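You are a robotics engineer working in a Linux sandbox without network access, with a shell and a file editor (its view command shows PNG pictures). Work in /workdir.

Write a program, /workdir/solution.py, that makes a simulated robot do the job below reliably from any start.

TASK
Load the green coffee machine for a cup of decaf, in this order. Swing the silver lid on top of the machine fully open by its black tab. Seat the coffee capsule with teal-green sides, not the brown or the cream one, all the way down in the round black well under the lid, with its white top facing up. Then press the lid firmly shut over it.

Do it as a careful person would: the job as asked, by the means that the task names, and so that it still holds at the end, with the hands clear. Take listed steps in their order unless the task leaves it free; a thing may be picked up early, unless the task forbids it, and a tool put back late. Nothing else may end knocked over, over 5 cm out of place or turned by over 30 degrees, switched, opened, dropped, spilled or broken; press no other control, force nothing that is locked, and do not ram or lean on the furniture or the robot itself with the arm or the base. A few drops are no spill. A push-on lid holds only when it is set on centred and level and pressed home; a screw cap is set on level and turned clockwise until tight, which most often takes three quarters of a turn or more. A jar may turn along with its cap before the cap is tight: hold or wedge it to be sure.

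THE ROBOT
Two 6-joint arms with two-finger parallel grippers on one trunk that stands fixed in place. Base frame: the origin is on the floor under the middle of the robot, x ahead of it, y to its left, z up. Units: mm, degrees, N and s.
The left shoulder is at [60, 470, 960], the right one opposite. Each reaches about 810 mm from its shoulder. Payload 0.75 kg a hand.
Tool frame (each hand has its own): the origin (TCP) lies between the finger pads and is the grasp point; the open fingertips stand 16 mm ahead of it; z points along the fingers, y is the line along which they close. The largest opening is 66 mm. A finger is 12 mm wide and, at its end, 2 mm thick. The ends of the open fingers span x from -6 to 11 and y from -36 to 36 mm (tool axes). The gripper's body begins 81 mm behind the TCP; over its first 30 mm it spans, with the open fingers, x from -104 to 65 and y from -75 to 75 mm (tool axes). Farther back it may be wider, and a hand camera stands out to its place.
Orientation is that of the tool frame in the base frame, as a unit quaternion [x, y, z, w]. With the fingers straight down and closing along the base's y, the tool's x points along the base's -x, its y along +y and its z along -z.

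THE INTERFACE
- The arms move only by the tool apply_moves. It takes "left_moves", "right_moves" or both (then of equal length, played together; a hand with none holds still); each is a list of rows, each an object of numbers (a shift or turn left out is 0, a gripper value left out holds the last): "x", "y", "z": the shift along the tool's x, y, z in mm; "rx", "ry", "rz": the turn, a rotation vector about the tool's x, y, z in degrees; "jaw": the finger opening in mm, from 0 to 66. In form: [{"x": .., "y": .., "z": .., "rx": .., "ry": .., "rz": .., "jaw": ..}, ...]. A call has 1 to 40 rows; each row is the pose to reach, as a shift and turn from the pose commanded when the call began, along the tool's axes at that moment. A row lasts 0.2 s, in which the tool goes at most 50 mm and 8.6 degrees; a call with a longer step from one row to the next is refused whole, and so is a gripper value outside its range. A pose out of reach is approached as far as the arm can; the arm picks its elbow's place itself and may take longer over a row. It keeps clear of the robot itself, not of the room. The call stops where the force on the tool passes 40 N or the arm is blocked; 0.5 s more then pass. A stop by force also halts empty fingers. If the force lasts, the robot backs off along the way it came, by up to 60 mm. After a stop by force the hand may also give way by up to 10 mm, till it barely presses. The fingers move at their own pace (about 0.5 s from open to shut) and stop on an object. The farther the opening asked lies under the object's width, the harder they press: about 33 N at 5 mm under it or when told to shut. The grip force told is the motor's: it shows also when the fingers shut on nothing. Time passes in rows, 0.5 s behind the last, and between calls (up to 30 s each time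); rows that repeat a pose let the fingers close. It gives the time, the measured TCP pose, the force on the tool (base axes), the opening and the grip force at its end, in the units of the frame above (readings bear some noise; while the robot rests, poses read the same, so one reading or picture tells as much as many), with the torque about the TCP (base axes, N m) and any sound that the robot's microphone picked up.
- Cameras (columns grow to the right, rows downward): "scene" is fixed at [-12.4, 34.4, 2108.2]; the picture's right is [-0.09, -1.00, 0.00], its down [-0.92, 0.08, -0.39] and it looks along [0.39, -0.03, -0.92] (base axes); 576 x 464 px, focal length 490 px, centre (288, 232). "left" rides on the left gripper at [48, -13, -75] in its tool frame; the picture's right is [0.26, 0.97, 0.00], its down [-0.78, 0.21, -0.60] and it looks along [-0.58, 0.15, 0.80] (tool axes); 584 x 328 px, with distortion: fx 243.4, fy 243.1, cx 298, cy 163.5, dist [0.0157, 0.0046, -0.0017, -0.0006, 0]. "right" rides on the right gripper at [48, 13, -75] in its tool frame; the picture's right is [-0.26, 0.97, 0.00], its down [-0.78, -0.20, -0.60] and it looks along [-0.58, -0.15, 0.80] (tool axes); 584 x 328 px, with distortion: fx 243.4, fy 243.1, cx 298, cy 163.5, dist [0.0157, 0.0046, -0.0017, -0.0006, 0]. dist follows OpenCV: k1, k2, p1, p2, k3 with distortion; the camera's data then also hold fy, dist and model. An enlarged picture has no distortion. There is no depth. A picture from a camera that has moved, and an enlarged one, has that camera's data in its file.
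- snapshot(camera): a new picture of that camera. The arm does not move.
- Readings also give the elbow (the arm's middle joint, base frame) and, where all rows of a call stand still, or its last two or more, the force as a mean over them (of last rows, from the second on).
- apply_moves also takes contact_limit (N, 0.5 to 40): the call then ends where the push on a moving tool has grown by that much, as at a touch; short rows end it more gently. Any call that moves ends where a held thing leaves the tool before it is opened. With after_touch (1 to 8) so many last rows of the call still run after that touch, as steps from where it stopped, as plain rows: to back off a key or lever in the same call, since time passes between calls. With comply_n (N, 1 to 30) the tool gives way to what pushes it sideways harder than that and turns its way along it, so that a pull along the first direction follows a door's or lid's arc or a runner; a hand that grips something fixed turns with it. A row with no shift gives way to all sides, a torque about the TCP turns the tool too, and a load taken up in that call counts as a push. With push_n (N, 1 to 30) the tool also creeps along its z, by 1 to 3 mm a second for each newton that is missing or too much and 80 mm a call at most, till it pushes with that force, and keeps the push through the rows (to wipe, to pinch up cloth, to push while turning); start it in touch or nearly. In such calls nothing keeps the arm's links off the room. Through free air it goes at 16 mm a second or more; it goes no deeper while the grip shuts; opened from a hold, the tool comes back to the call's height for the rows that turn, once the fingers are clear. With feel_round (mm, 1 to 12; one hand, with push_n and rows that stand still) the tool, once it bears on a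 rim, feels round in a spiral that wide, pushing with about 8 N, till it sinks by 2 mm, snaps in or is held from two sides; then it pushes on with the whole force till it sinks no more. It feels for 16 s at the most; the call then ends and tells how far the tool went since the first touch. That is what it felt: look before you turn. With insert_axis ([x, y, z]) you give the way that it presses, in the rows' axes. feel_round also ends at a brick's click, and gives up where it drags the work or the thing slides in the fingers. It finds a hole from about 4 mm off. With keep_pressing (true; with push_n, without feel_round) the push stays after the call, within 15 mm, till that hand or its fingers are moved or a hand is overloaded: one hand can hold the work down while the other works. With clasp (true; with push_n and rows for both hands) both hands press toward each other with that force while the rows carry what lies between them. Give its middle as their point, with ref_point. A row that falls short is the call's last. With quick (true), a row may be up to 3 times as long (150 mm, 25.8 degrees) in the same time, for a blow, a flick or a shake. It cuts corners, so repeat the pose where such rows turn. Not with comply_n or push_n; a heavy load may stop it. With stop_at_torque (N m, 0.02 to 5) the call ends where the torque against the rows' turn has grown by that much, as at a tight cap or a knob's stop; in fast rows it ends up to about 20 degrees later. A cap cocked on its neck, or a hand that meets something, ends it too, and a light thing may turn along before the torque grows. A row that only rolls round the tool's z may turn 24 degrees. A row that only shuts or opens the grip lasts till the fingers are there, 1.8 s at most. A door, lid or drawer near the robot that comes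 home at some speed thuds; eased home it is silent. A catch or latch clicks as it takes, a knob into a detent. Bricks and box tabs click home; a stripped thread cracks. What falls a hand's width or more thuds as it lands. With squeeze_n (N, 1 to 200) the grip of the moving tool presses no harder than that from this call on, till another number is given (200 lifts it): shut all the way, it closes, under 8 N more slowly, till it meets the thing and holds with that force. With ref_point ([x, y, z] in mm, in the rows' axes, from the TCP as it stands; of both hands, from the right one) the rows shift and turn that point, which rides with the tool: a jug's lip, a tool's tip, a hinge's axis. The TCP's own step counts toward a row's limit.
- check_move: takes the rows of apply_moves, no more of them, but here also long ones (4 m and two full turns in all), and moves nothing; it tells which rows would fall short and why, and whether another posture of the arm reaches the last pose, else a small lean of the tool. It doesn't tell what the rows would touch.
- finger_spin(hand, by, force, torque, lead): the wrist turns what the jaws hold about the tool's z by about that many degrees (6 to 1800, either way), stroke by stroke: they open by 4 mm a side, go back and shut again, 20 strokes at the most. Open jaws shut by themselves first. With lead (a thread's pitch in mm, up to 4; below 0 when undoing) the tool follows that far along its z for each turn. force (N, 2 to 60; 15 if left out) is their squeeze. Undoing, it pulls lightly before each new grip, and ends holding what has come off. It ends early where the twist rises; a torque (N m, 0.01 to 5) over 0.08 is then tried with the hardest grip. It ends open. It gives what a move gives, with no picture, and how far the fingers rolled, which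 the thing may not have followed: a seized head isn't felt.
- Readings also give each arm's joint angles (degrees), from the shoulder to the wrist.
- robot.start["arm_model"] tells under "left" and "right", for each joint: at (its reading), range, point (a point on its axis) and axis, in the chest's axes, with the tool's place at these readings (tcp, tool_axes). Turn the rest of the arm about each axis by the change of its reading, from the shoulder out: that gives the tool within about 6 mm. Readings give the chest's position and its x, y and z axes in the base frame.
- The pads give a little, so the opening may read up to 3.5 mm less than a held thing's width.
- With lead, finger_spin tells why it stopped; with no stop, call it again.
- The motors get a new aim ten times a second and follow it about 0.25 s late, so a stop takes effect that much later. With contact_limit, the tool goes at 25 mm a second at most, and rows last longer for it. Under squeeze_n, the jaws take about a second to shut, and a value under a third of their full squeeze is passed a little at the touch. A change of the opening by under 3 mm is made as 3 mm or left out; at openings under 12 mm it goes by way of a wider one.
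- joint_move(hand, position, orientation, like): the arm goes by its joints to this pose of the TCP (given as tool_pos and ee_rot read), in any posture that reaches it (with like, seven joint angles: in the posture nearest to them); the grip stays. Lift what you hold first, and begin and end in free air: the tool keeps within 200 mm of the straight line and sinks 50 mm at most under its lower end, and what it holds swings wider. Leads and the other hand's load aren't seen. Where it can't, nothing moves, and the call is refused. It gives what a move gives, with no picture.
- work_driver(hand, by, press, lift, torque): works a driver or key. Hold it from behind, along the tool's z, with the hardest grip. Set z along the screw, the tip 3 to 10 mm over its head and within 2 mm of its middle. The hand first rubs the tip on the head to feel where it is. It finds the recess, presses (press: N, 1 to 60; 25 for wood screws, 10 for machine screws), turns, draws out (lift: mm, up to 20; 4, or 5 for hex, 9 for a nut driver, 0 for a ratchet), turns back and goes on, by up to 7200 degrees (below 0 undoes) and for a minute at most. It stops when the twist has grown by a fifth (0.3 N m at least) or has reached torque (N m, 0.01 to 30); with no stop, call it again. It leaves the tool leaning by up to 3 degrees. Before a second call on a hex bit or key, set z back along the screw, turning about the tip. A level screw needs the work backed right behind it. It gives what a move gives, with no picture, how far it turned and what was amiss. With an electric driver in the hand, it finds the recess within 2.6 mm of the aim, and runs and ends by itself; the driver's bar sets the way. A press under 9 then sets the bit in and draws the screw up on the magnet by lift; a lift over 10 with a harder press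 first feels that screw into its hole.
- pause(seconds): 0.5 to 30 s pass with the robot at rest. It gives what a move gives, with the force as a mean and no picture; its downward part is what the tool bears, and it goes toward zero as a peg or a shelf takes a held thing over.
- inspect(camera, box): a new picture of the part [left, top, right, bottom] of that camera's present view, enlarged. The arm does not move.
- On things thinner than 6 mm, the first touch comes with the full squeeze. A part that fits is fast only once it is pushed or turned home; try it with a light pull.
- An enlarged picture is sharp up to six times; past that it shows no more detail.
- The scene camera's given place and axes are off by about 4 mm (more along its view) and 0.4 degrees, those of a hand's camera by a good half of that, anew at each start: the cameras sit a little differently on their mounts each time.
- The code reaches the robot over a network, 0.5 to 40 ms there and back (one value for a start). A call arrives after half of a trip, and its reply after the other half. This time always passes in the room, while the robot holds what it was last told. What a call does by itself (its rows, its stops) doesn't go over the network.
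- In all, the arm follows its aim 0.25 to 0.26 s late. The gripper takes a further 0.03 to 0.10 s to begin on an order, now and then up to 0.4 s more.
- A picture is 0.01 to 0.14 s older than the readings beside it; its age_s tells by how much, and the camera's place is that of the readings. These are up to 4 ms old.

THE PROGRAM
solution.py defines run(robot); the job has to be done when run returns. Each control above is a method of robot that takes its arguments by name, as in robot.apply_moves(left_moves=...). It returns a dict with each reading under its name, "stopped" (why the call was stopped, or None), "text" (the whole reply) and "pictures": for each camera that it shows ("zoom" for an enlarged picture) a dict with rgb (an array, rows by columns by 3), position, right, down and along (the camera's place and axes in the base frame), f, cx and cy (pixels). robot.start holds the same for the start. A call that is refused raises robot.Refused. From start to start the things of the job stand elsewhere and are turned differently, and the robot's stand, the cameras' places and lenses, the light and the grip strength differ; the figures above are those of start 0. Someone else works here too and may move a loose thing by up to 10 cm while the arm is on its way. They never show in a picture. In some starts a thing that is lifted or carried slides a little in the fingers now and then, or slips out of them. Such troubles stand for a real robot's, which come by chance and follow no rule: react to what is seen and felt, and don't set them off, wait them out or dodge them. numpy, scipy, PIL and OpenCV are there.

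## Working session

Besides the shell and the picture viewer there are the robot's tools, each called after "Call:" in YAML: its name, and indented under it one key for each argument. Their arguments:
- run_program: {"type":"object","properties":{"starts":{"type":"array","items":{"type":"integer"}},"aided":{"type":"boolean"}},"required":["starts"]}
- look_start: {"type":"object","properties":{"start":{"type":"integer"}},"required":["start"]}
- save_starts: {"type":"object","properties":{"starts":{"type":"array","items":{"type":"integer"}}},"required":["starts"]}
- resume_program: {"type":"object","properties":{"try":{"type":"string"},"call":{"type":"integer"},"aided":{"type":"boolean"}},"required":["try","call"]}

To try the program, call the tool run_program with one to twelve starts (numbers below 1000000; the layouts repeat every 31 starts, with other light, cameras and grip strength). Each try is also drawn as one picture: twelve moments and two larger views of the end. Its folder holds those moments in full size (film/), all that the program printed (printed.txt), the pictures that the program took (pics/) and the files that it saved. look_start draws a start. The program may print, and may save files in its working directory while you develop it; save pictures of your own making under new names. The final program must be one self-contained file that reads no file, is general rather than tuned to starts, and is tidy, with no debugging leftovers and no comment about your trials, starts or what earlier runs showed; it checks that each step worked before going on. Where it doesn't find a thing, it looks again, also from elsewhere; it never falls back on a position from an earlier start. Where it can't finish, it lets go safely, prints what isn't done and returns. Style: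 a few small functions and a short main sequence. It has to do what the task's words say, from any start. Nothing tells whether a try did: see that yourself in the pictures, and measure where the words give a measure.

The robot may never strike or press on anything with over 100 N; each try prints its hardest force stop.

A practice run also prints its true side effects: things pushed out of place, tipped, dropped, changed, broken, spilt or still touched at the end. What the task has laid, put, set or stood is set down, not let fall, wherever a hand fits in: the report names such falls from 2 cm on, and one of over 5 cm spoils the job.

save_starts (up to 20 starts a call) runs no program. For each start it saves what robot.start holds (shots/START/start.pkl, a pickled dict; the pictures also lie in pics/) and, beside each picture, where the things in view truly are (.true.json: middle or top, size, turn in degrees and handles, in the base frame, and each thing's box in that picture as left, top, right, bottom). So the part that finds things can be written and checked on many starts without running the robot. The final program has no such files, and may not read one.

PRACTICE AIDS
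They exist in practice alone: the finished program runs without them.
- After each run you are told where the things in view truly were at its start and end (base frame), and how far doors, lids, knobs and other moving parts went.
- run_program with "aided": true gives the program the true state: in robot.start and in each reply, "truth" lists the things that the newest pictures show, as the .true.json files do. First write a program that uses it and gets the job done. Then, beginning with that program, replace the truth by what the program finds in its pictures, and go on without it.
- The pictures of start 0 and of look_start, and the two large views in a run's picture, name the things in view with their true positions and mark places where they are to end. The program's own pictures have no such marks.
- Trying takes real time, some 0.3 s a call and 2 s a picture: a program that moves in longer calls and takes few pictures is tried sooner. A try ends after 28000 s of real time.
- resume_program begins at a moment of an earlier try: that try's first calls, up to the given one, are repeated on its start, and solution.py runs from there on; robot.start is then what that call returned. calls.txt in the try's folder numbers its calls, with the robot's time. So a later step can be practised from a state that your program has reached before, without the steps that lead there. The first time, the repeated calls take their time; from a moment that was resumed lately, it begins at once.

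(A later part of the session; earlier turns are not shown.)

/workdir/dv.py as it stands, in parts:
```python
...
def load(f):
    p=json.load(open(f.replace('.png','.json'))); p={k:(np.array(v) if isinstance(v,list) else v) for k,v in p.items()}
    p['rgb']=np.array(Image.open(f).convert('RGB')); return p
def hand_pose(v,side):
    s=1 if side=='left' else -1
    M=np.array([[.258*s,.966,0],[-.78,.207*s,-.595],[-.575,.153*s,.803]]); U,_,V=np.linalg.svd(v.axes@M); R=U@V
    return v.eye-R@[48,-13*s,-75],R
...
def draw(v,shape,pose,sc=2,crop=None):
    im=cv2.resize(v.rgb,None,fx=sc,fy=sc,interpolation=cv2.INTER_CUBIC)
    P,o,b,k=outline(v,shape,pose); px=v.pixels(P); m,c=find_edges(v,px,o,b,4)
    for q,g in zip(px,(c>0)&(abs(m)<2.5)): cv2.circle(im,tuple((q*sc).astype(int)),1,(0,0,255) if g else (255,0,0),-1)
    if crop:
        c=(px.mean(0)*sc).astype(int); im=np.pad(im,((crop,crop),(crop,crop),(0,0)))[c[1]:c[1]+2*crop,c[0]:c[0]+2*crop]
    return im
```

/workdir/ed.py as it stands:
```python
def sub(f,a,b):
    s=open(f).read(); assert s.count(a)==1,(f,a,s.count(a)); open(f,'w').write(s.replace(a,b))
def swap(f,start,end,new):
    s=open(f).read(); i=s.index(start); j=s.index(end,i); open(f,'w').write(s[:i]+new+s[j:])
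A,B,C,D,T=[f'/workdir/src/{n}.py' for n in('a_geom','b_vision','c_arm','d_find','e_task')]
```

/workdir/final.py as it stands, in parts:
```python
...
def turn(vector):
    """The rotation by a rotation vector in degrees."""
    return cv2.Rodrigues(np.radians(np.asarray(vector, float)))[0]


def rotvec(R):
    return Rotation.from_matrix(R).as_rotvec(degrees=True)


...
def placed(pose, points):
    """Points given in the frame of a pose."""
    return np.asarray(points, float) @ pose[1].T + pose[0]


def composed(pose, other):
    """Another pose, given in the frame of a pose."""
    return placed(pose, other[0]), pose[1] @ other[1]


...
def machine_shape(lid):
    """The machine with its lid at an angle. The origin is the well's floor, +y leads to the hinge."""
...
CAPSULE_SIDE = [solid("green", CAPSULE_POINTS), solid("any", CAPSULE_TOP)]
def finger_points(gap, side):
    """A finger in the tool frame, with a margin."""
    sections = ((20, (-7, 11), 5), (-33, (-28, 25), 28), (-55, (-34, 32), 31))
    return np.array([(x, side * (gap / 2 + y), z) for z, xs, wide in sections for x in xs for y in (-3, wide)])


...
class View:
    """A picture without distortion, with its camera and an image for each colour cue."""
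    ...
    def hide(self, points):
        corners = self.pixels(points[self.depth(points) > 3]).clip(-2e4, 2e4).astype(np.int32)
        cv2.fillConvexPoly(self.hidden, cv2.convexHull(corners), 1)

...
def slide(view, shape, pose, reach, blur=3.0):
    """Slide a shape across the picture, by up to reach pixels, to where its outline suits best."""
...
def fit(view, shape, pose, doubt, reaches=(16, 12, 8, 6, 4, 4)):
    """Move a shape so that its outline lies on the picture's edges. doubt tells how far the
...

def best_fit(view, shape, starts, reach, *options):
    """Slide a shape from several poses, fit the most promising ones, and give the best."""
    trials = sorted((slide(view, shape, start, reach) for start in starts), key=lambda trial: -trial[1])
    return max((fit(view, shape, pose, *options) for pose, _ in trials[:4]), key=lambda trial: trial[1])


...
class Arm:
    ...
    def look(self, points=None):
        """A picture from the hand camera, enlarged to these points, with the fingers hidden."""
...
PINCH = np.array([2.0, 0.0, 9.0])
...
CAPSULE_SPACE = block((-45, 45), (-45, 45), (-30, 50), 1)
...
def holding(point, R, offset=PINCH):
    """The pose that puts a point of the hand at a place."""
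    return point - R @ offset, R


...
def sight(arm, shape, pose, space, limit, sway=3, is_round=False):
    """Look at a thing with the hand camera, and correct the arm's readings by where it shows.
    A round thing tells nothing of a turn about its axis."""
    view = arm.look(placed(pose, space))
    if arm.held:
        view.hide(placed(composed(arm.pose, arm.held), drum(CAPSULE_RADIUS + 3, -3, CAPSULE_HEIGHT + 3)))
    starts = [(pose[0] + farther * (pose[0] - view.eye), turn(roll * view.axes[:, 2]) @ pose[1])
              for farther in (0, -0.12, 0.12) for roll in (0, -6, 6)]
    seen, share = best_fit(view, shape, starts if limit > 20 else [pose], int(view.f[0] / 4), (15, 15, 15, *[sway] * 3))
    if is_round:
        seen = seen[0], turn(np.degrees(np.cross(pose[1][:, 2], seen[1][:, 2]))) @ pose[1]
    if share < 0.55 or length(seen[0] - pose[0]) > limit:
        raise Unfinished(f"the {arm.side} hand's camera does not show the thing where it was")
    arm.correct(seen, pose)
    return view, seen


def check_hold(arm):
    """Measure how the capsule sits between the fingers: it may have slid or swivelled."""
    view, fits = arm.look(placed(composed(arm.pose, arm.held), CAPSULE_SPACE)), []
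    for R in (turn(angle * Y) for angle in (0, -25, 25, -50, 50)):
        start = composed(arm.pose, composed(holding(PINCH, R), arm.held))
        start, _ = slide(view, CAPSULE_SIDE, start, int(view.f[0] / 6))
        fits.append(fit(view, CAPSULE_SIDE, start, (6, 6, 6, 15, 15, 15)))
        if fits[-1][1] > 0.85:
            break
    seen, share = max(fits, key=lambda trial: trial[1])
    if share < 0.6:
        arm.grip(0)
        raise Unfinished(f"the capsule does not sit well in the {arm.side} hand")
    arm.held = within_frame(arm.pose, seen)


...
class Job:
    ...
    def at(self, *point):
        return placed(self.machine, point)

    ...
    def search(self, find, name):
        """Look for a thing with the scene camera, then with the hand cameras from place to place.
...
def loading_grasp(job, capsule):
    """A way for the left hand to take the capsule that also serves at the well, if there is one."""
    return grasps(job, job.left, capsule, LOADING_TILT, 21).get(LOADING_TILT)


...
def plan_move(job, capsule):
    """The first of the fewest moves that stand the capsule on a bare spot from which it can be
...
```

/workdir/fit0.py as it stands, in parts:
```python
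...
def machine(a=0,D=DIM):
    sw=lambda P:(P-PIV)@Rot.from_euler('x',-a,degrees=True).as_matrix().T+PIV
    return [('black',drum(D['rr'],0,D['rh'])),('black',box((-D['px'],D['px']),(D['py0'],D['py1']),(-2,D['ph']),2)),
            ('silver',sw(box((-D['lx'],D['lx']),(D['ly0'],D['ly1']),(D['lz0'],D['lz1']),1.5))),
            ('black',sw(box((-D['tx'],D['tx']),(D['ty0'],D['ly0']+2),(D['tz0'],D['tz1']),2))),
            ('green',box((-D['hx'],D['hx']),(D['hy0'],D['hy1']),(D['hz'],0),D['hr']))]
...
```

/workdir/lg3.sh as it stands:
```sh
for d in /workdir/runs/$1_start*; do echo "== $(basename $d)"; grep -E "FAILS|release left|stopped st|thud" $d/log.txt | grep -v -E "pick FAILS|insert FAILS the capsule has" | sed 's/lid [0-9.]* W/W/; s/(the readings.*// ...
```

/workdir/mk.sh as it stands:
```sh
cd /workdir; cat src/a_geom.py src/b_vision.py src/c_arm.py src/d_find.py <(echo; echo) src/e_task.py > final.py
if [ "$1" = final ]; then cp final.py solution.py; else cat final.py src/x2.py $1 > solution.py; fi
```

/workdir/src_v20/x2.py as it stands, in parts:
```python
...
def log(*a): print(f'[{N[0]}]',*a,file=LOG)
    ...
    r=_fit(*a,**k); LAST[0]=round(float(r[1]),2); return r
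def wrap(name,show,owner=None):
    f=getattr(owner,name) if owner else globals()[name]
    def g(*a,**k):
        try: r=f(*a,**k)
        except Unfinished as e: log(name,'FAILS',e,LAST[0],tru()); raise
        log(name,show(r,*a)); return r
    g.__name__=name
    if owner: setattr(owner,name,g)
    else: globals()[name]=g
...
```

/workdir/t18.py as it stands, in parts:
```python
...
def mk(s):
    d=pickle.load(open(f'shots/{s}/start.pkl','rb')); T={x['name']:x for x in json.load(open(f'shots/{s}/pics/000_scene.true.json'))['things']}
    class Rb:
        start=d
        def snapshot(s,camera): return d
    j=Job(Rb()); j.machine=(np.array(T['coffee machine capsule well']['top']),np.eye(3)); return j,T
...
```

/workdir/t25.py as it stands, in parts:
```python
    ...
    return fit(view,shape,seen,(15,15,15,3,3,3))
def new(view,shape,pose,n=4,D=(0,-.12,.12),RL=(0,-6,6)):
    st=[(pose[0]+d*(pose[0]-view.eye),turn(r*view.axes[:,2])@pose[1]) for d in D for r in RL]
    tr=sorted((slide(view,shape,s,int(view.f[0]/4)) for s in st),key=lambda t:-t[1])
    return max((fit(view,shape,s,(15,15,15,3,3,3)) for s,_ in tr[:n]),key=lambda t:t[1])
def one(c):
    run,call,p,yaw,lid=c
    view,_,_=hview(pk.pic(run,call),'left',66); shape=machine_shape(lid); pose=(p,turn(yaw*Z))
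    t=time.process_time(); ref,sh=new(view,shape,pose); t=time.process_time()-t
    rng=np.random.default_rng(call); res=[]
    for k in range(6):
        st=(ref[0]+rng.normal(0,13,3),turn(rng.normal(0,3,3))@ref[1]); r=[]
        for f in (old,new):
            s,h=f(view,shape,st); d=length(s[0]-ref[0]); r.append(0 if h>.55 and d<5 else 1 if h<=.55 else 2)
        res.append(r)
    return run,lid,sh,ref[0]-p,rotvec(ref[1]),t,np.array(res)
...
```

Call:
run_program:
  starts: [29,528,522,523,506,532]
  aided: true

```text
start 29: the program ran to its end; ended at 176 s after 146 calls; force stops 0; side effects: none; picture: runs/024_start29/film.png
truly, at the start (base frame, mm): coffee machine lid middle [440.0, 51.0, 1173.0], turned to -0.0 degrees (shut 0.0, open 100.0); decaf coffee capsule middle [442.0, -322.0, 948.0], turned -43.0 degrees; coffee machine capsule well top [440.0, 55.0, 1136.0], turned 0.0 degrees; coffee machine plug middle [340.0, 323.0, 1026.0], turned 0.0 degrees; coffee machine cord middle [356.0, 277.0, 951.0]; coffee machine small cup key middle [410.0, 170.0, 1138.0], slid to -0.0 (shut 0.0, open 2.0); coffee machine large cup key middle [470.0, 170.0, 1138.0], slid to -0.0 (shut 0.0, open 2.0); coffee machine middle [497.0, 105.0, 1052.0], turned 0.0 degrees; stirring spoon middle [480.0, -160.0, 940.0], turned -165.0 degrees; coffee machine tank middle [568.0, 170.0, 1034.0], turned 0.0 degrees; milk frother plug middle [680.0, 323.0, 1026.0], turned 0.0 degrees
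truly, at the end (base frame, mm): coffee machine lid middle [440.0, 51.0, 1173.0], turned to -0.0 degrees (shut 0.0, open 100.0); decaf coffee capsule middle [439.0, 55.0, 1148.0], turned 28.0 degrees; coffee machine capsule well top [440.0, 55.0, 1136.0], turned 0.0 degrees; coffee machine plug middle [340.0, 323.0, 1026.0], turned 0.0 degrees; coffee machine small cup key middle [410.0, 170.0, 1138.0], slid to -0.0 (shut 0.0, open 2.0); coffee machine large cup key middle [470.0, 170.0, 1138.0], slid to -0.0 (shut 0.0, open 2.0); coffee machine cord middle [356.0, 277.0, 951.0]; coffee machine middle [498.0, 105.0, 1052.0], turned 0.0 degrees; coffee machine tank middle [568.0, 170.0, 1034.0], turned 0.0 degrees
truly, parts that move: coffee machine lid turns from 0 (shut) to 100 (open) degrees: -0 at the start, -0 to 100 on the way, -0 at the end; coffee machine small cup key slides from 0 (shut) to 2 (open) mm: -0 at the start, -0 to -0 on the way, -0 at the end; coffee machine large cup key slides from 0 (shut) to 2 (open) mm: -0 at the start, -0 to -0 on the way, -0 at the end; milk frother start key slides from 0 (shut) to 2 (open) mm: -0 at the start, -0 to -0 on the way, -0 at the end
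The machine is loaded and shut.

start 528: the program ran to its end; ended at 193 s after 206 calls; force stops 0; side effects: none; picture: runs/024_start528/film.png
truly, at the start (base frame, mm): coffee machine lid middle [490.0, 101.0, 1173.0], turned to -0.0 degrees (shut 0.0, open 100.0); decaf coffee capsule middle [336.0, -245.0, 948.0], turned 151.0 degrees; coffee machine capsule well top [490.0, 105.0, 1136.0], turned 0.0 degrees; coffee machine plug middle [390.0, 373.0, 1026.0], turned 0.0 degrees; coffee machine cord middle [406.0, 327.0, 951.0]; coffee machine small cup key middle [460.0, 220.0, 1138.0], slid to -0.0 (shut 0.0, open 2.0); coffee machine large cup key middle [520.0, 220.0, 1138.0], slid to -0.0 (shut 0.0, open 2.0); coffee machine middle [547.0, 155.0, 1052.0], turned 0.0 degrees; coffee machine tank middle [618.0, 220.0, 1034.0], turned 0.0 degrees
truly, at the end (base frame, mm): coffee machine lid middle [490.0, 101.0, 1173.0], turned to -0.0 degrees (shut 0.0, open 100.0); decaf coffee capsule middle [494.0, 102.0, 1148.0], turned -176.0 degrees; coffee machine capsule well top [490.0, 105.0, 1136.0], turned 0.0 degrees; coffee machine plug middle [390.0, 373.0, 1026.0], turned 0.0 degrees; coffee machine small cup key middle [460.0, 220.0, 1138.0], slid to -0.0 (shut 0.0, open 2.0); coffee machine large cup key middle [520.0, 220.0, 1138.0], slid to -0.0 (shut 0.0, open 2.0); coffee machine cord middle [406.0, 327.0, 951.0]; coffee machine middle [547.0, 155.0, 1052.0], turned 0.0 degrees; coffee machine tank middle [618.0, 220.0, 1034.0], turned 0.0 degrees
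truly, parts that move: coffee machine lid turns from 0 (shut) to 100 (open) degrees: -0 at the start, -0 to 100 on the way, -0 at the end; coffee machine small cup key slides from 0 (shut) to 2 (open) mm: -0 at the start, -0 to -0 on the way, -0 at the end; coffee machine large cup key slides from 0 (shut) to 2 (open) mm: -0 at the start, -0 to -0 on the way, -0 at the end; milk frother start key slides from 0 (shut) to 2 (open) mm: -0 at the start, -0 to -0 on the way, -0 at the end
The machine is loaded and shut.

start 522: the program ran to its end; ended at 171 s after 142 calls; force stops 1, the hardest at 40 N; side effects: none; picture: runs/024_start522/film.png
truly, at the start (base frame, mm): coffee machine lid middle [440.0, 51.0, 1173.0], turned to -0.0 degrees (shut 0.0, open 100.0); decaf coffee capsule middle [345.0, -309.0, 948.0], turned 71.0 degrees; coffee machine capsule well top [440.0, 55.0, 1136.0], turned 0.0 degrees; coffee machine plug middle [340.0, 323.0, 1026.0], turned 0.0 degrees; coffee machine cord middle [356.0, 277.0, 951.0]; coffee machine small cup key middle [410.0, 170.0, 1138.0], slid to -0.0 (shut 0.0, open 2.0); coffee machine large cup key middle [470.0, 170.0, 1138.0], slid to -0.0 (shut 0.0, open 2.0); coffee machine middle [497.0, 105.0, 1052.0], turned 0.0 degrees; stirring spoon middle [480.0, -160.0, 940.0], turned -165.0 degrees; coffee machine tank middle [568.0, 170.0, 1034.0], turned 0.0 degrees; milk frother plug middle [680.0, 323.0, 1026.0], turned 0.0 degrees
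truly, at the end (base frame, mm): coffee machine lid middle [441.0, 51.0, 1173.0], turned to -0.0 degrees (shut 0.0, open 100.0); decaf coffee capsule middle [440.0, 54.0, 1148.0], turned 128.0 degrees; coffee machine capsule well top [441.0, 54.0, 1136.0], turned 0.0 degrees; coffee machine plug middle [340.0, 323.0, 1026.0], turned 0.0 degrees; coffee machine small cup key middle [411.0, 169.0, 1138.0], slid to -0.0 (shut 0.0, open 2.0); coffee machine large cup key middle [471.0, 169.0, 1138.0], slid to -0.0 (shut 0.0, open 2.0); coffee machine cord middle [356.0, 276.0, 951.0]; coffee machine middle [498.0, 105.0, 1052.0], turned 0.0 degrees; coffee machine tank middle [569.0, 170.0, 1034.0], turned 0.0 degrees
truly, parts that move: coffee machine lid turns from 0 (shut) to 100 (open) degrees: -0 at the start, -0 to 100 on the way, -0 at the end; coffee machine small cup key slides from 0 (shut) to 2 (open) mm: -0 at the start, -0 to -0 on the way, -0 at the end; coffee machine large cup key slides from 0 (shut) to 2 (open) mm: -0 at the start, -0 to -0 on the way, -0 at the end
The machine is loaded and shut.

start 523: the program ran to its end; ended at 172 s after 145 calls; force stops 1, the hardest at 40 N; side effects: none; picture: runs/024_start523/film.png
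truly, at the start (base frame, mm): coffee machine lid middle [490.0, 201.0, 1173.0], turned to -0.0 degrees (shut 0.0, open 100.0); decaf coffee capsule middle [437.0, -156.0, 948.0], turned 148.0 degrees; coffee machine capsule well top [490.0, 205.0, 1136.0], turned 0.0 degrees; coffee machine plug middle [390.0, 473.0, 1026.0], turned 0.0 degrees; coffee machine small cup key middle [460.0, 320.0, 1138.0], slid to -0.0 (shut 0.0, open 2.0); coffee machine cord middle [406.0, 427.0, 951.0]; coffee machine large cup key middle [520.0, 320.0, 1138.0], slid to -0.0 (shut 0.0, open 2.0); coffee machine middle [547.0, 255.0, 1052.0], turned 0.0 degrees; coffee machine tank middle [618.0, 320.0, 1034.0], turned 0.0 degrees; milk frother plug middle [730.0, 473.0, 1026.0], turned 0.0 degrees
truly, at the end (base frame, mm): coffee machine lid middle [493.0, 200.0, 1173.0], turned to -0.0 degrees (shut 0.0, open 100.0); decaf coffee capsule middle [489.0, 207.0, 1148.0], turned -159.0 degrees; coffee machine capsule well top [492.0, 204.0, 1136.0], turned 0.0 degrees; coffee machine small cup key middle [462.0, 319.0, 1138.0], slid to -0.0 (shut 0.0, open 2.0); coffee machine plug middle [390.0, 473.0, 1026.0], turned 0.0 degrees; coffee machine large cup key middle [522.0, 319.0, 1138.0], slid to -0.0 (shut 0.0, open 2.0); coffee machine cord middle [407.0, 426.0, 951.0]; coffee machine middle [550.0, 255.0, 1052.0], turned 0.0 degrees; coffee machine tank middle [620.0, 320.0, 1034.0], turned 0.0 degrees
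truly, parts that move: coffee machine lid turns from 0 (shut) to 100 (open) degrees: -0 at the start, -0 to 100 on the way, -0 at the end; coffee machine small cup key slides from 0 (shut) to 2 (open) mm: -0 at the start, -0 to -0 on the way, -0 at the end; coffee machine large cup key slides from 0 (shut) to 2 (open) mm: -0 at the start, -0 to -0 on the way, -0 at the end; milk frother start key slides from 0 (shut) to 2 (open) mm: -0 at the start, -0 to -0 on the way, -0 at the end
The machine is loaded and shut.

start 506: the program ran to its end; ended at 179 s after 153 calls; force stops 0; side effects: none; picture: runs/024_start506/film.png
truly, at the start (base frame, mm): coffee machine lid middle [440.0, 51.0, 1173.0], turned to -0.0 degrees (shut 0.0, open 100.0); decaf coffee capsule middle [441.0, -330.0, 948.0], turned 43.0 degrees; coffee machine capsule well top [440.0, 55.0, 1136.0], turned 0.0 degrees; coffee machine cord middle [356.0, 277.0, 951.0]; coffee machine small cup key middle [410.0, 170.0, 1138.0], slid to -0.0 (shut 0.0, open 2.0); coffee machine large cup key middle [470.0, 170.0, 1138.0], slid to -0.0 (shut 0.0, open 2.0); coffee machine middle [497.0, 105.0, 1052.0], turned 0.0 degrees; stirring spoon middle [480.0, -160.0, 940.0], turned -165.0 degrees; coffee machine tank middle [568.0, 170.0, 1034.0], turned 0.0 degrees; milk frother plug middle [680.0, 323.0, 1026.0], turned 0.0 degrees
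truly, at the end (base frame, mm): coffee machine lid middle [439.0, 51.0, 1173.0], turned to -0.0 degrees (shut 0.0, open 100.0); decaf coffee capsule middle [441.0, 53.0, 1148.0], turned 134.0 degrees; coffee machine capsule well top [439.0, 55.0, 1136.0], turned 0.0 degrees; coffee machine small cup key middle [410.0, 170.0, 1138.0], slid to -0.0 (shut 0.0, open 2.0); coffee machine large cup key middle [470.0, 170.0, 1138.0], slid to -0.0 (shut 0.0, open 2.0); coffee machine cord middle [356.0, 277.0, 951.0]; coffee machine middle [497.0, 105.0, 1052.0], turned 0.0 degrees; coffee machine tank middle [568.0, 169.0, 1034.0], turned 0.0 degrees
truly, parts that move: coffee machine lid turns from 0 (shut) to 100 (open) degrees: -0 at the start, -0 to 100 on the way, -0 at the end; coffee machine small cup key slides from 0 (shut) to 2 (open) mm: -0 at the start, -0 to -0 on the way, -0 at the end; coffee machine large cup key slides from 0 (shut) to 2 (open) mm: -0 at the start, -0 to -0 on the way, -0 at the end; milk frother start key slides from 0 (shut) to 2 (open) mm: -0 at the start, -0 to -0 on the way, -0 at the end
The machine is loaded and shut.

start 532: the program ran to its end; ended at 166 s after 141 calls; force stops 0; side effects: none; picture: runs/024_start532/film.png
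truly, at the start (base frame, mm): coffee machine lid middle [440.0, 51.0, 1173.0], turned to -0.0 degrees (shut 0.0, open 100.0); decaf coffee capsule middle [302.0, -275.0, 948.0], turned 95.0 degrees; coffee machine capsule well top [440.0, 55.0, 1136.0], turned 0.0 degrees; coffee machine plug middle [340.0, 323.0, 1026.0], turned 0.0 degrees; coffee machine cord middle [356.0, 277.0, 951.0]; coffee machine small cup key middle [410.0, 170.0, 1138.0], slid to -0.0 (shut 0.0, open 2.0); coffee machine large cup key middle [470.0, 170.0, 1138.0], slid to -0.0 (shut 0.0, open 2.0); coffee machine middle [497.0, 105.0, 1052.0], turned 0.0 degrees; stirring spoon middle [480.0, -160.0, 940.0], turned -165.0 degrees; coffee machine tank middle [568.0, 170.0, 1034.0], turned 0.0 degrees; milk frother plug middle [680.0, 323.0, 1026.0], turned 0.0 degrees
truly, at the end (base frame, mm): coffee machine lid middle [439.0, 52.0, 1173.0], turned to -0.0 degrees (shut 0.0, open 100.0); decaf coffee capsule middle [443.0, 58.0, 1148.0], turned 150.0 degrees; coffee machine capsule well top [439.0, 56.0, 1136.0], turned 0.0 degrees; coffee machine plug middle [340.0, 323.0, 1026.0], turned 0.0 degrees; coffee machine small cup key middle [410.0, 171.0, 1138.0], slid to -0.0 (shut 0.0, open 2.0); coffee machine large cup key middle [470.0, 171.0, 1138.0], slid to -0.0 (shut 0.0, open 2.0); coffee machine cord middle [356.0, 277.0, 951.0]; coffee machine middle [497.0, 106.0, 1052.0], turned 0.0 degrees; coffee machine tank middle [568.0, 170.0, 1034.0], turned 0.0 degrees
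truly, parts that move: coffee machine lid turns from 0 (shut) to 100 (open) degrees: -0 at the start, -0 to 100 on the way, -0 at the end; coffee machine small cup key slides from 0 (shut) to 2 (open) mm: -0 at the start, -0 to -0 on the way, -0 at the end; coffee machine large cup key slides from 0 (shut) to 2 (open) mm: -0 at the start, -0 to -0 on the way, -0 at the end; milk frother start key slides from 0 (shut) to 2 (open) mm: -0 at the start, -0 to -0 on the way, -0 at the end
The machine is loaded and shut.
```

```bash
cd /workdir && bash lg3.sh 022; for d in runs/022_start*; do echo $d $(grep -h "sight" $d/log.txt | awk '{printf "%s ", $4}'); done
```

```text
== 022_start*
runs/022_start*grep: /workdir/runs/022_start*/log.txt: No such file or directory
grep: runs/022_start*/log.txt: No such file or directory
```

```bash
cd /workdir && bash lg3.sh 024; for d in runs/024_start*; do echo $d $(grep -h "sight" $d/log.txt | awk '{printf "%s ", $4}'); done; grep -B3 -A3 "stopped st" runs/024_start52[23]/log.txt | cut -c1-200; grep -h "sight\|go " runs/024_start506/log.txt | cut -c1-100
```

```text
== 024_start29
[98] release left ax [-0.78, -0.03, -0.63]  | cap [437, 55, 1161] t10 W [440, 55, 1136]
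== 024_start506
[104] release left ax [-0.75, -0.02, -0.66]  | cap [437, 55, 1165] t11 W [440, 55, 1136]
== 024_start522
[17]    ! apply_moves stopped stopped in row 4 (left hand): the force on the tool passed its limit at 40 N 
[96] release left ax [-0.74, -0.03, -0.67]  | cap [439, 56, 1163] t8 W [440, 55, 1136]
== 024_start523
[97] release left ax [-0.8, -0.02, -0.61]  | cap [490, 205, 1166] t2 W [490, 205, 1136]
[139]    ! apply_moves stopped stopped in row 8 (left hand): the force on the tool passed its limit at 40 N 
== 024_start528
[158] release left ax [-0.76, -0.03, -0.65]  | cap [488, 104, 1165] t8 W [490, 105, 1136]
== 024_start532
[95] release left ax [-0.76, -0.03, -0.65]  | cap [438, 58, 1164] t14 W [440, 55, 1136]
runs/024_start29 0.66 0.9 0.86 1.0 1.0 1.0 1.0 1.0 0.93 0.92 0.97 0.87 0.89 0.78 0.96 0.97 0.91 0.94
runs/024_start506 0.83 0.9 0.94 1.0 1.0 1.0 1.0 1.0 0.96 0.9 0.83 0.87 0.96 0.85 0.8 0.93 0.39 0.95
runs/024_start522 0.55 1.0 0.93 1.0 1.0 1.0 1.0 1.0 1.0 1.0 0.99 0.61 0.89 0.46 1.0 1.0 0.39 0.9
runs/024_start523 0.67 0.8 0.92 1.0 1.0 1.0 1.0 1.0 0.94 0.92 0.93 0.47 0.99 0.88 1.0 0.97 0.89 0.94
runs/024_start528 0.87 0.82 0.87 1.0 1.0 1.0 1.0 1.0 0.9 0.86 0.97 0.9 0.9 0.87 0.52 1.0 0.92 0.93
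runs/024_start532 0.77 0.9 0.87 1.0 1.0 1.0 1.0 1.0 0.94 0.94 0.93 0.95 1.0 0.38 0.92 0.95 0.49 0.91
runs/024_start522/log.txt-[9] sight left 0.55 shift [ -5.6  -7.1 -18.4] twist [-0.9 -1.   2.5] | cap [345, -309, 948] t0 lid -0.0 W [440, 55, 1136]
runs/024_start522/log.txt-[11] sight left 1.0 shift [-11.7   2.4 -15.5] twist [-2.  -1.3  0.1] | cap [345, -309, 948] t0 lid -0.0 W [440, 55, 1136]
runs/024_start522/log.txt-[13] sight left 0.93 shift [ -8.2   2.  -15. ] twist [-1.7 -0.7  0.1] | cap [345, -309, 948] t0 lid -0.0 W [440, 55, 1136]
runs/024_start522/log.txt:[17]    ! apply_moves stopped stopped in row 4 (left hand): the force on the tool passed its limit at 40 N (the readings are from after the stop); the commanded pose is now t
runs/024_start522/log.txt-[18]      go left [ 429.7   13.4 1181.9] [18.0, 'STOP', 15.2] [1.24, 0.5]
runs/024_start522/log.txt-[34] lid_angle 100.0 | cap [345, -309, 948] t0 lid 100.0 W [440, 55, 1136]
runs/024_start522/log.txt-[35] lid_angle 100.0 | cap [345, -309, 948] t0 lid 100.0 W [440, 55, 1136]
--
runs/024_start523/log.txt-[129]    ! apply_moves stopped None heard click
runs/024_start523/log.txt-[134] sight left 0.89 shift [-13.8 -16.8   3.3] twist [ 2.4 -1.8  2.9] | cap [489, 207, 1148] t0 lid -0.0 W [492, 204, 1136]
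runs/024_start523/log.txt-[138]      go left [ 470.   151.8 1194.9] [5.8, 5.5] [1.07, 0.27]
runs/024_start523/log.txt:[139]    ! apply_moves stopped stopped in row 8 (left hand): the force on the tool passed its limit at 40 N (the readings are from after the stop); the commanded pose is now 
runs/024_start523/log.txt-[142] sight left 0.94 shift [-13.5 -16.6   2.9] twist [ 2.4 -1.7  2.8] | cap [489, 207, 1148] t0 lid -0.0 W [492, 204, 1136]
runs/024_start523/log.txt-[142] lid_angle 0.0 | cap [489, 207, 1148] t0 lid -0.0 W [492, 204, 1136]
[9] sight left 0.83 shift [-25.7 -18.6   5.4] twist [ 1.4 -2.6 -0.2] | cap [441, -330, 948] t0 lid -
[11] sight left 0.9 shift [-31.5 -11.2   8. ] twist [ 2.4 -1.3 -2.3] | cap [441, -330, 948] t0 lid -
[13] sight left 0.94 shift [-28.1 -11.7   8.3] twist [ 1.7 -0.7 -2.4] | cap [441, -330, 948] t0 lid 
[18]      go left [ 410.     4.8 1202.9] [12.0, 12.6] [1.51, 0.51]
[44] sight right 1.0 shift [-19.9 -16.3  10.1] twist [-2.   2.7 -0. ] | cap [441, -330, 948] t0 lid 
[46] sight right 1.0 shift [-21.1 -13.7   5.6] twist [-1.9  1.9 -0. ] | cap [441, -330, 948] t0 lid 
[48] sight right 1.0 shift [-21.1 -13.3   4.8] twist [-1.9  1.9 -0. ] | cap [441, -330, 948] t0 lid 
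[51]      go right [ 419.8 -343.6  966.7] [2.2, 2.8, 0.8] [0.92, 0.36]
[52] sight right 1.0 shift [-21.2 -12.7   4.5] twist [-1.9  1.8 -0. ] | cap [441, -330, 948] t0 lid 
[77] sight left 1.0 shift [-35.2 -19.2   8.9] twist [ 1.8 -1.7  0. ] | cap [339, -115, 948] t0 lid 1
[79] sight left 0.96 shift [-33.6 -15.    6. ] twist [ 1.  -1.6  0. ] | cap [339, -115, 948] t0 lid 
[81] sight left 0.9 shift [-31.1 -15.2   5.2] twist [ 1.  -1.6  0. ] | cap [339, -115, 948] t0 lid 1
[83] sight left 0.83 shift [-29.3 -15.2   4.1] twist [ 1.  -1.6  0. ] | cap [339, -115, 948] t0 lid 
[90] sight left 0.87 shift [-22.4 -12.8   7.2] twist [ 2.4 -0.8 -3.2] | cap [364, 61, 1193] t10 lid 
[92] sight left 0.96 shift [-22.7 -12.5   5.6] twist [ 2.2 -1.3 -3.7] | cap [388, 55, 1189] t12 lid 
[100]      go left [ 416.2   49.4 1207.9] [2.5, 5.8, 3.3, 3.8, 2.8, 1.2] [1.1, 0.68]
[103]      go left [ 416.2   49.4 1180.4] [3.8] [1.17, 0.55]
[121] sight left 0.85 shift [-25.1 -18.7   6. ] twist [ 1.8 -2.1 -0.4] | cap [442, 53, 1148] t0 lid 
[123] sight left 0.8 shift [-40.1 -22.7   2.8] twist [ 1.7 -1.1  2.3] | cap [442, 53, 1148] t0 lid 1
[126]      go left [ 356.4  116.  1264. ] [5.3, 4.7, 2.3] [1.0, 0.55]
[127] sight left 0.93 shift [-22.9 -16.5   7.9] twist [ 2.7 -0.4 -1. ] | cap [442, 53, 1148] t0 lid 
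[143] sight left 0.39 shift [-22.  -14.5   5.8] twist [ 1.6 -2.  -1.7] | cap [441, 53, 1148] t0 lid 
[150] sight left 0.95 shift [-21.7 -14.1   6. ] twist [ 1.5 -2.  -2. ] | cap [441, 53, 1148] t0 lid 
```

View /workdir/runs/024_start523/film.png

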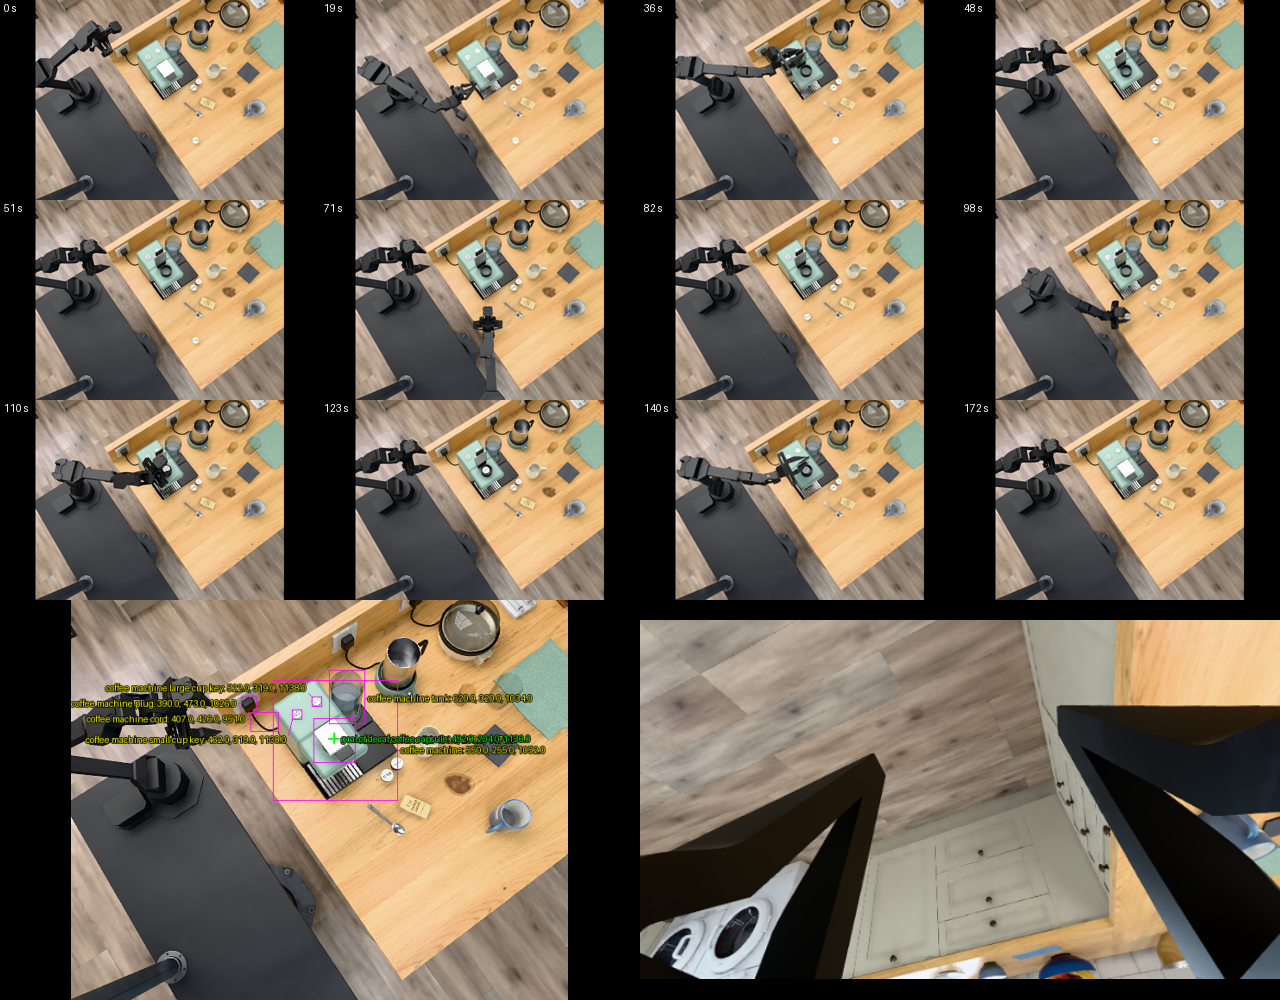

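```bash
cd /workdir && cat > t29.py <<'E'
from dv import *
import re,pk
def sights(run):
    """machine sights with the correction before each"""
    L=open(run+'/log.txt').read().splitlines(); m=None; out=[]; cor=(np.zeros(3),np.eye(3)); face=None
    for l in L:
        s=re.match(r'\[(\d+)\] survey \S+ \[(.*?)\] yaw (\S+) lid (\S+)',l)
        if s: m=(np.array(s[2].split(),float),turn(float(s[3])*Z)); lid=float(s[4]); cor=(np.zeros(3),np.eye(3)); k=0; cap=False
        if 'find_capsule' in l: cap=True
        s=re.match(r'\[(\d+)\] sight left \S+ shift \[(.*?)\] twist \[(.*?)\]',l)
        if s and not cap:
            new=(np.array(s[2].split(),float),turn(np.array(s[3].split(),float)))
            out.append((int(s[1]),k,lid,m,cor,new)); cor=new; k+=1
    return out
def viewat(run,call,gap,cor):
    view=View(load(pk.pic(run,call))); p,R=hand_pose(view,'left')
    view.eye,view.axes=p+cor[0]+cor[1]@(view.eye-p),cor[1]@view.axes
    for s in (-1,1): view.hide(finger_points(gap,s)@(cor[1]@R).T+p+cor[0])
    return view
if __name__=='__main__':
    run='runs/024_start506'; ims=[]
    for call,k,lid,m,cor,new in sights(run):
        if k not in(1,2): continue
        view=viewat(run,call,36,cor); shape=machine_shape(lid); print(call,k,lid)
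        for d in (0,-.12,.12):
            for r in (0,-6,6):
                s,sc=slide(view,shape,(m[0]+d*(m[0]-view.eye),turn(r*view.axes[:,2])@m[1]),int(view.f[0]/4)); f,sh=fit(view,shape,s,(15,15,15,3,3,3))
                if k==1: print('  ',d,r,round(sc,1),round(sh,2),f[0]-m[0],rotvec(f[1]))
                if d==0 and r==0: ims.append(draw(view,shape,f,1))
    Image.fromarray(np.vstack([np.hstack(ims[:2]),np.hstack(ims[2:4])])).save('v/a.png')
E
python3 t29.py
```

```text
11 1 1.0
   0 0 6.6 0.94 [ 4.9 -4.1 -0.6] [-1.  -1.4  2.1]
   0 -6 3.6 0.91 [ 5.1 -4.1 -1.3] [-2.1 -0.7  1.1]
   0 6 4.9 0.86 [ 5.  -4.  -0.1] [-0.4 -1.7  2.3]
   -0.12 0 3.9 0.95 [ 4.5 -3.9 -0.7] [-1.3 -1.3  2. ]
   -0.12 -6 2.9 0.88 [ 4.6 -4.  -1.3] [-2.2 -0.6  1. ]
   -0.12 6 4.4 0.9 [ 4.3 -3.8 -0. ] [-0.4 -1.7  2.6]
   0.12 0 8.7 0.89 [ 5.5 -4.2 -0.7] [-1.2 -1.3  1.7]
   0.12 -6 7.0 0.89 [ 5.6 -4.3 -1.6] [-2.4 -0.6  1.1]
   0.12 6 6.5 0.85 [ 5.5 -4.2 -0.2] [-0.3 -1.7  2.2]
13 2 1.0
123 1 100.0
   0 0 1.8 0.96 [ 0.2 -0.5  1.2] [-0.3  0.3  0.1]
   0 -6 1.6 1.0 [ 1.  -9.9  6.1] [-3.9 -0.6 -4. ]
   0 6 1.7 0.93 [ 0.7  7.  -2.3] [3.1 0.5 1.3]
   -0.12 0 1.7 0.93 [-11.    0.1  -2.2] [-0.1  0.9 -0.6]
   -0.12 -6 1.6 0.96 [-10.7  -9.3   3.3] [-3.7 -0.4 -6.1]
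   -0.12 6 1.5 0.73 [-11.7  10.9  -5.9] [5.6 1.  1.6]
   0.12 0 1.7 1.0 [13.7 -1.8  5.2] [ 0.1 -1.  -3.3]
   0.12 -6 1.6 1.0 [ 10.8 -10.4   9.2] [-3.8 -1.8 -5.2]
   0.12 6 1.6 0.92 [16.2  7.1  0.8] [3.6 0.9 2. ]
127 2 100.0
```

View /workdir/v/a.png

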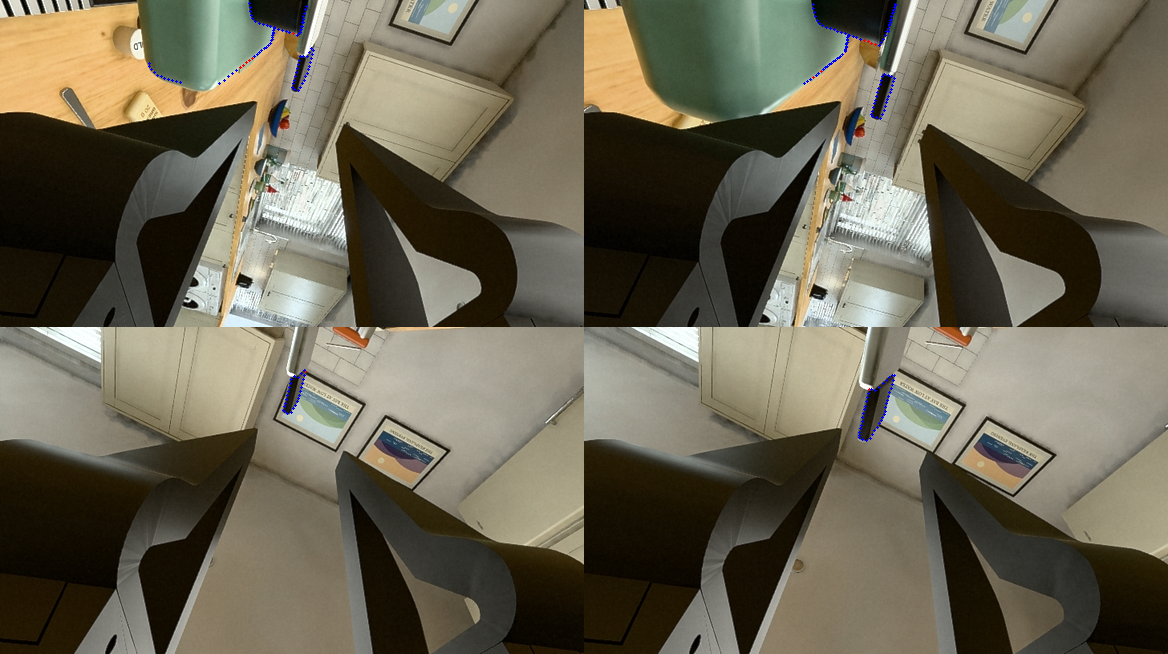

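```bash
cd /workdir && cat > p3.py <<'E'
from ed import *
s=open(B).read(); s=s[:s.index("def best_fit(")]+'''def best_fit(view, shape, starts, reach, doubt):
    """Slide and fit a shape from the first of some poses, and from the others while it suits badly."""
    best, most = starts[0], 0
    for start in starts:
        pose, share = fit(view, shape, slide(view, shape, start, reach)[0], doubt)
        if share > most + 0.05:
            best, most = pose, share
        if most > 0.85:
            break
    return best, most


'''
open(B,'w').write(s)
swap(T,"    view, fits = arm.look(","    if share < 0.6:","""    view = arm.look(placed(composed(arm.pose, arm.held), CAPSULE_SPACE))
    starts = [composed(arm.pose, composed(holding(PINCH, turn(angle * Y)), arm.held)) for angle in (0, -25, 25, -50, 50)]
    seen, share = best_fit(view, CAPSULE_SIDE, starts, int(view.f[0] / 6), (6, 6, 6, 15, 15, 15))
""")
sub(T,"for farther in (0, -0.12, 0.12) for roll in (0, -6, 6)]","for roll in (0, -6, 6) for farther in (0, 0.12, -0.12)]")
sub('/workdir/src/x2.py',"def wrap(name","""_bf=best_fit
def best_fit(*a):
    r=_bf(*a); LAST[0]=round(float(r[1]),2); return r
def wrap(name""")
s=open('t25.py').read(); i=s.index("def new("); j=s.index("def one(")
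open('t25.py','w').write(s[:i]+"""def new(view,shape,pose):
    st=[(pose[0]+d*(pose[0]-view.eye),turn(r*view.axes[:,2])@pose[1]) for r in (0,-6,6) for d in (0,.12,-.12)]
    return best_fit(view,shape,st,int(view.f[0]/4),(15,15,15,3,3,3))
"""+s[j:].replace("Pool(8)","Pool(2)"))
E
python3 p3.py; OMP_NUM_THREADS=1 OPENBLAS_NUM_THREADS=1 timeout 570 python3 t25.py
```

```text
75 old [431  14   5] new [449   1   0] t 0.25812360446666666
share [0.77, 0.79, 0.84, 0.87] dist [15.3 25.  31. ] rot [ 3.4  5.2 11.4]
runs/014_start1 0.0 0.88 [-11.6   3.4   3.5] [ 0.8  0.8 -2.3] [1 0 0 0 0 0]
```

```bash
cd /workdir && bash mk.sh final && python3 - <<'E'
import ast,re,collections
s=open('solution.py').read(); t=ast.parse(s)
names=collections.Counter(re.findall(r'[A-Za-z_]\w*',s))
defs=[n.name for n in ast.walk(t) if isinstance(n,(ast.FunctionDef,ast.ClassDef))]+[x.id for n in t.body if isinstance(n,ast.Assign) for tg in n.targets for x in ast.walk(tg) if isinstance(x,ast.Name)]
print('unused',[d for d in defs if names[d]<2])
print('attrs',[a for a,c in collections.Counter(n.attr for n in ast.walk(t) if isinstance(n,ast.Attribute) and isinstance(n.value,ast.Name) and n.value.id=='self').items() if names[a]<2])
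print(len(s.splitlines()),'lines')
for i,l in enumerate(s.splitlines(),1):
    if len(l)>120: print(i,len(l),l.strip())
print(re.findall(r'truth|open\(|start \d|debug',s))
E
python3 -m pyflakes solution.py 2>&1 | head; grep -n "^# ---" -B2 solution.py
```

```text
unused ['BLACK']
attrs []
972 lines
363 122 self.read = np.array(reply[self.side + "_tool_pos"]), Rotation.from_quat(reply[self.side + "_ee_rot"]).as_matrix()
535 123 trials = sorted((slide(view, CAPSULE_SHAPE, pose, reach) for pose in resting_poses(spot)), key=lambda trial: -trial[1])
544 121 found = [patch for mask in masks for patch in patches(view, mask, z + 20) if 300 < patch[1] < 2200 and patch[2] < 70]
570 122 HAND_SECTIONS = ((16, (0,), 36), (-40, (-25, 25), 62), (-80, (-110, 70), 35), (-90, (-35, 35), 75), (-200, (-50, 50), 50))
611 121 starts = [composed(arm.pose, composed(holding(PINCH, turn(angle * Y)), arm.held)) for angle in (0, -25, 25, -50, 50)]
855 124 strain = {k: min((hold[0].stretch(holds(k)[hold]) for hold in useful & holds(k).keys()), default=1) for k in others}
[]
python3.13: No module named pyflakes
22-
23-
24:# ---------------------------------------------------------------- geometry
--
73-
74-
75:# ---------------------------------------------------------------- shapes
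--
131-
132-
133:# ---------------------------------------------------------------- fitting shapes to pictures
--
297-
298-
299:# ---------------------------------------------------------------- the arms
--
458-
459-
460:# ---------------------------------------------------------------- finding things
--
561-
562-
563:# ---------------------------------------------------------------- handling the capsule
--
673-
674-
675:# ---------------------------------------------------------------- the job
```

```bash
cd /workdir && cat t18.py; python3 - <<'E'
import glob,re,numpy as np
seen=set()
for f in sorted(glob.glob('runs/*/log.txt')):
    L=open(f).read().splitlines(); 
    for i,l in enumerate(L):
        if re.search(r'\] sight FAILS',l):
            c=lambda s:re.search(r'cap \[(-?\d+), (-?\d+), (\d+)\]',s)
            b=[c(x) for x in L[:i] if c(x)]; a=[c(x) for x in L[i+2:] if c(x)]; W=re.findall(r'W \[(-?\d+), (-?\d+)',' '.join(L))
            if not a or not b or not W: continue
            b=np.array(b[-1].groups(),float); a=np.array(a[0].groups(),float); W=np.array(W[0],float)
            if np.linalg.norm(a-b)>15 and a[2]<960 and b[2]<960 and f.split('_')[1] not in seen:
                seen.add(f.split('_')[1]); print(f[5:-8],b[:2]-W,'->',a[:2]-W,round(np.linalg.norm(a-b)))
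E
```

```text
exec(open('dv.py').read())
import time
def mk(s):
    d=pickle.load(open(f'shots/{s}/start.pkl','rb')); T={x['name']:x for x in json.load(open(f'shots/{s}/pics/000_scene.true.json'))['things']}
    class Rb:
        start=d
        def snapshot(s,camera): return d
    j=Job(Rb()); j.machine=(np.array(T['coffee machine capsule well']['top']),np.eye(3)); return j,T
def lean(R): return f"({np.degrees(np.arctan2(-R[2,0],-R[2,2])):.0f},{heading(R[:,1])-90:.0f})"
if __name__=='__main__':
  for s in range(31):
    j,T=mk(s); c=np.array(T['decaf coffee capsule']['centre'])-12.4*Z; t0=time.time()
    cap=(c,np.eye(3))
    if loading_grasp(j,cap): print(s,j.machine[0],c,'direct'); continue
    try:
        arm,take,put,place=plan_move(j,cap); print(s,j.machine[0],c,arm.side,lean(take[1]),lean(put[1]),place[0]-j.machine[0],lean(loading_grasp(j,place)[1]),round(time.time()-t0,1))
    except Unfinished as e: print(s,c,e)
014_start21 [ -95. -449.] -> [ -65. -517.] 74
015_start8 [-110. -422.] -> [ -96. -494.] 73
016_start11 [-103. -177.] -> [ -15. -187.] 89
017_start13 [-151. -313.] -> [-103. -359.] 66
018_start14 [-104. -166.] -> [-151. -227.] 77
018_start15 [ -92. -464.] -> [ -79. -409.] 57
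018_start16 [-153. -337.] -> [-130. -391.] 59
020_start106 [-107. -175.] -> [-136. -227.] 60
020_start109 [-153. -337.] -> [-115. -377.] 55
021_start28 [-106. -176.] -> [-123.  -92.] 86
```

```bash
cd /workdir && cat > t30.py <<'E'
from t18 import *
from multiprocessing import Pool
cv2.setNumThreads(1)
lay={}
for s in range(31):
    j,T=mk(s); lay.setdefault(tuple(j.machine[0][:2].round()),[]).append((s,(np.array(T['decaf coffee capsule']['centre'])-j.machine[0])[:2].round()))
xs=range(160,-200,-40); ys=(-20,-60,-95,-115,-135,-175,-230,-290,-350,-410,-470,-530)
def one(a):
    s,x,y=a; j,T=mk(s); cap=(j.at(x,y,-200),np.eye(3))
    if x>-69-17 and y>-71-17: return '#'
    if loading_grasp(j,cap): return 'd'
    try: return plan_move(j,cap)[0].side[0]
    except Unfinished: return 'X'
if __name__=='__main__':
    P=Pool(2); c=np.array([c for v in lay.values() for _,c in v]); print(c.min(0),c.max(0)); print({k:len(v) for k,v in lay.items()}); print(ys)
    M=[np.array(P.map(one,[(v[0][0],x,y) for x in xs for y in ys])).reshape(len(xs),-1) for v in lay.values()]
    for i,x in enumerate(xs): print(f'{x:5}',' | '.join(' '.join(m[i]) for m in M))
E
OMP_NUM_THREADS=1 OPENBLAS_NUM_THREADS=1 timeout 575 python3 t30.py | sed 's/np.float64//g'
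```

```text
(no output)
```

```bash
cd /workdir && pkill -f t30.py; python3 - <<'E'
s=open('t30.py').read()
i=s.index("    M=[np"); s=s[:i]+"""    import time
    for k,v in lay.items():
        t=time.time(); m=np.array(P.map(one,[(v[0][0],x,y) for x in xs for y in ys],1)).reshape(len(xs),-1); print(k,round(time.time()-t))
        for x,r in zip(xs,m): print(f'{x:5}',' '.join(r),flush=True)
"""
open('t30.py','w').write(s)
E
(OMP_NUM_THREADS=1 OPENBLAS_NUM_THREADS=1 nohup python3 -u t30.py > v/t30.txt 2>&1 &); sleep 420; sed 's/np.float64//g' v/t30.txt
```

```text
[-154. -464.] [  64. -330.]
{((440.0), (105.0)): 4, ((490.0), (105.0)): 4, ((440.0), (55.0)): 18, ((490.0), (55.0)): 1, ((590.0), (205.0)): 3, ((490.0), (205.0)): 1}
(-20, -60, -95, -115, -135, -175, -230, -290, -350, -410, -470, -530)
((440.0), (105.0)) 60
  160 # # X X r r r r r r r r
  120 # # X r r r r r r r r r
   80 # # X r r r r r r r r r
   40 # # r r r r r r r r r r
    0 # # r r r r r r r r r r
  -40 # # r r r r r r r r r r
  -80 # # r r r d d r r r r r
 -120 d d d d d d d d r r r r
 -160 d d d d d d d d r r r r
((490.0), (105.0)) 78
  160 # # X X X X r r r r r r
  120 # # X X r r r r r r r r
   80 # # X r r r r r r r r r
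   40 # # X r r r r r r r r r
    0 # # r r r r r r r r r r
  -40 # # r r r r r r r r r r
  -80 # # r r r r d r r r r r
 -120 d d d d d d d r r r r r
 -160 d d d d d d d d r r r r
((440.0), (55.0)) 58
  160 # # X r r r r r r r r r
  120 # # X r r r r r r r r r
   80 # # r r r r r r r r r r
   40 # # r r r r r r r r r r
    0 # # r r r r r r r r r r
  -40 # # r r r r r r r r r r
  -80 # # r r r r r r r r r r
 -120 d d d d d d d r r r r r
 -160 d d d d d d d r r r r r
((490.0), (55.0)) 70
  160 # # X X X r r r r r r r
  120 # # X r r r r r r r r r
   80 # # X r r r r r r r r r
   40 # # r r r r r r r r r r
    0 # # r r r r r r r r r r
  -40 # # r r r r r r r r r r
  -80 # # r r r r r r r r r r
 -120 d d d d d d d r r r r r
 -160 d d d d d d d r r r r r
```

```bash
cd /workdir && sleep 100; sed 's/np.float64//g' v/t30.txt | tail -22; pgrep -f t30.py
```

```text
 -120 d d d d d d d r r r r r
 -160 d d d d d d d r r r r r
((490.0), (55.0)) 70
  160 # # X X X r r r r r r r
  120 # # X r r r r r r r r r
   80 # # X r r r r r r r r r
   40 # # r r r r r r r r r r
    0 # # r r r r r r r r r r
  -40 # # r r r r r r r r r r
  -80 # # r r r r r r r r r r
 -120 d d d d d d d r r r r r
 -160 d d d d d d d r r r r r
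((590.0), (205.0)) 176
  160 # # X X X X X X X X X r
  120 # # X X X X X X X r r r
   80 # # X X X X X X r r r r
   40 # # X X X X X r r r r r
    0 # # X X X X r r r r r r
  -40 # # X X X r r r r r r r
  -80 # # X X d d d d r r r r
 -120 d d d d d d d d r r r r
 -160 d d d d d d d d d r r r
6091
6093
6094
```

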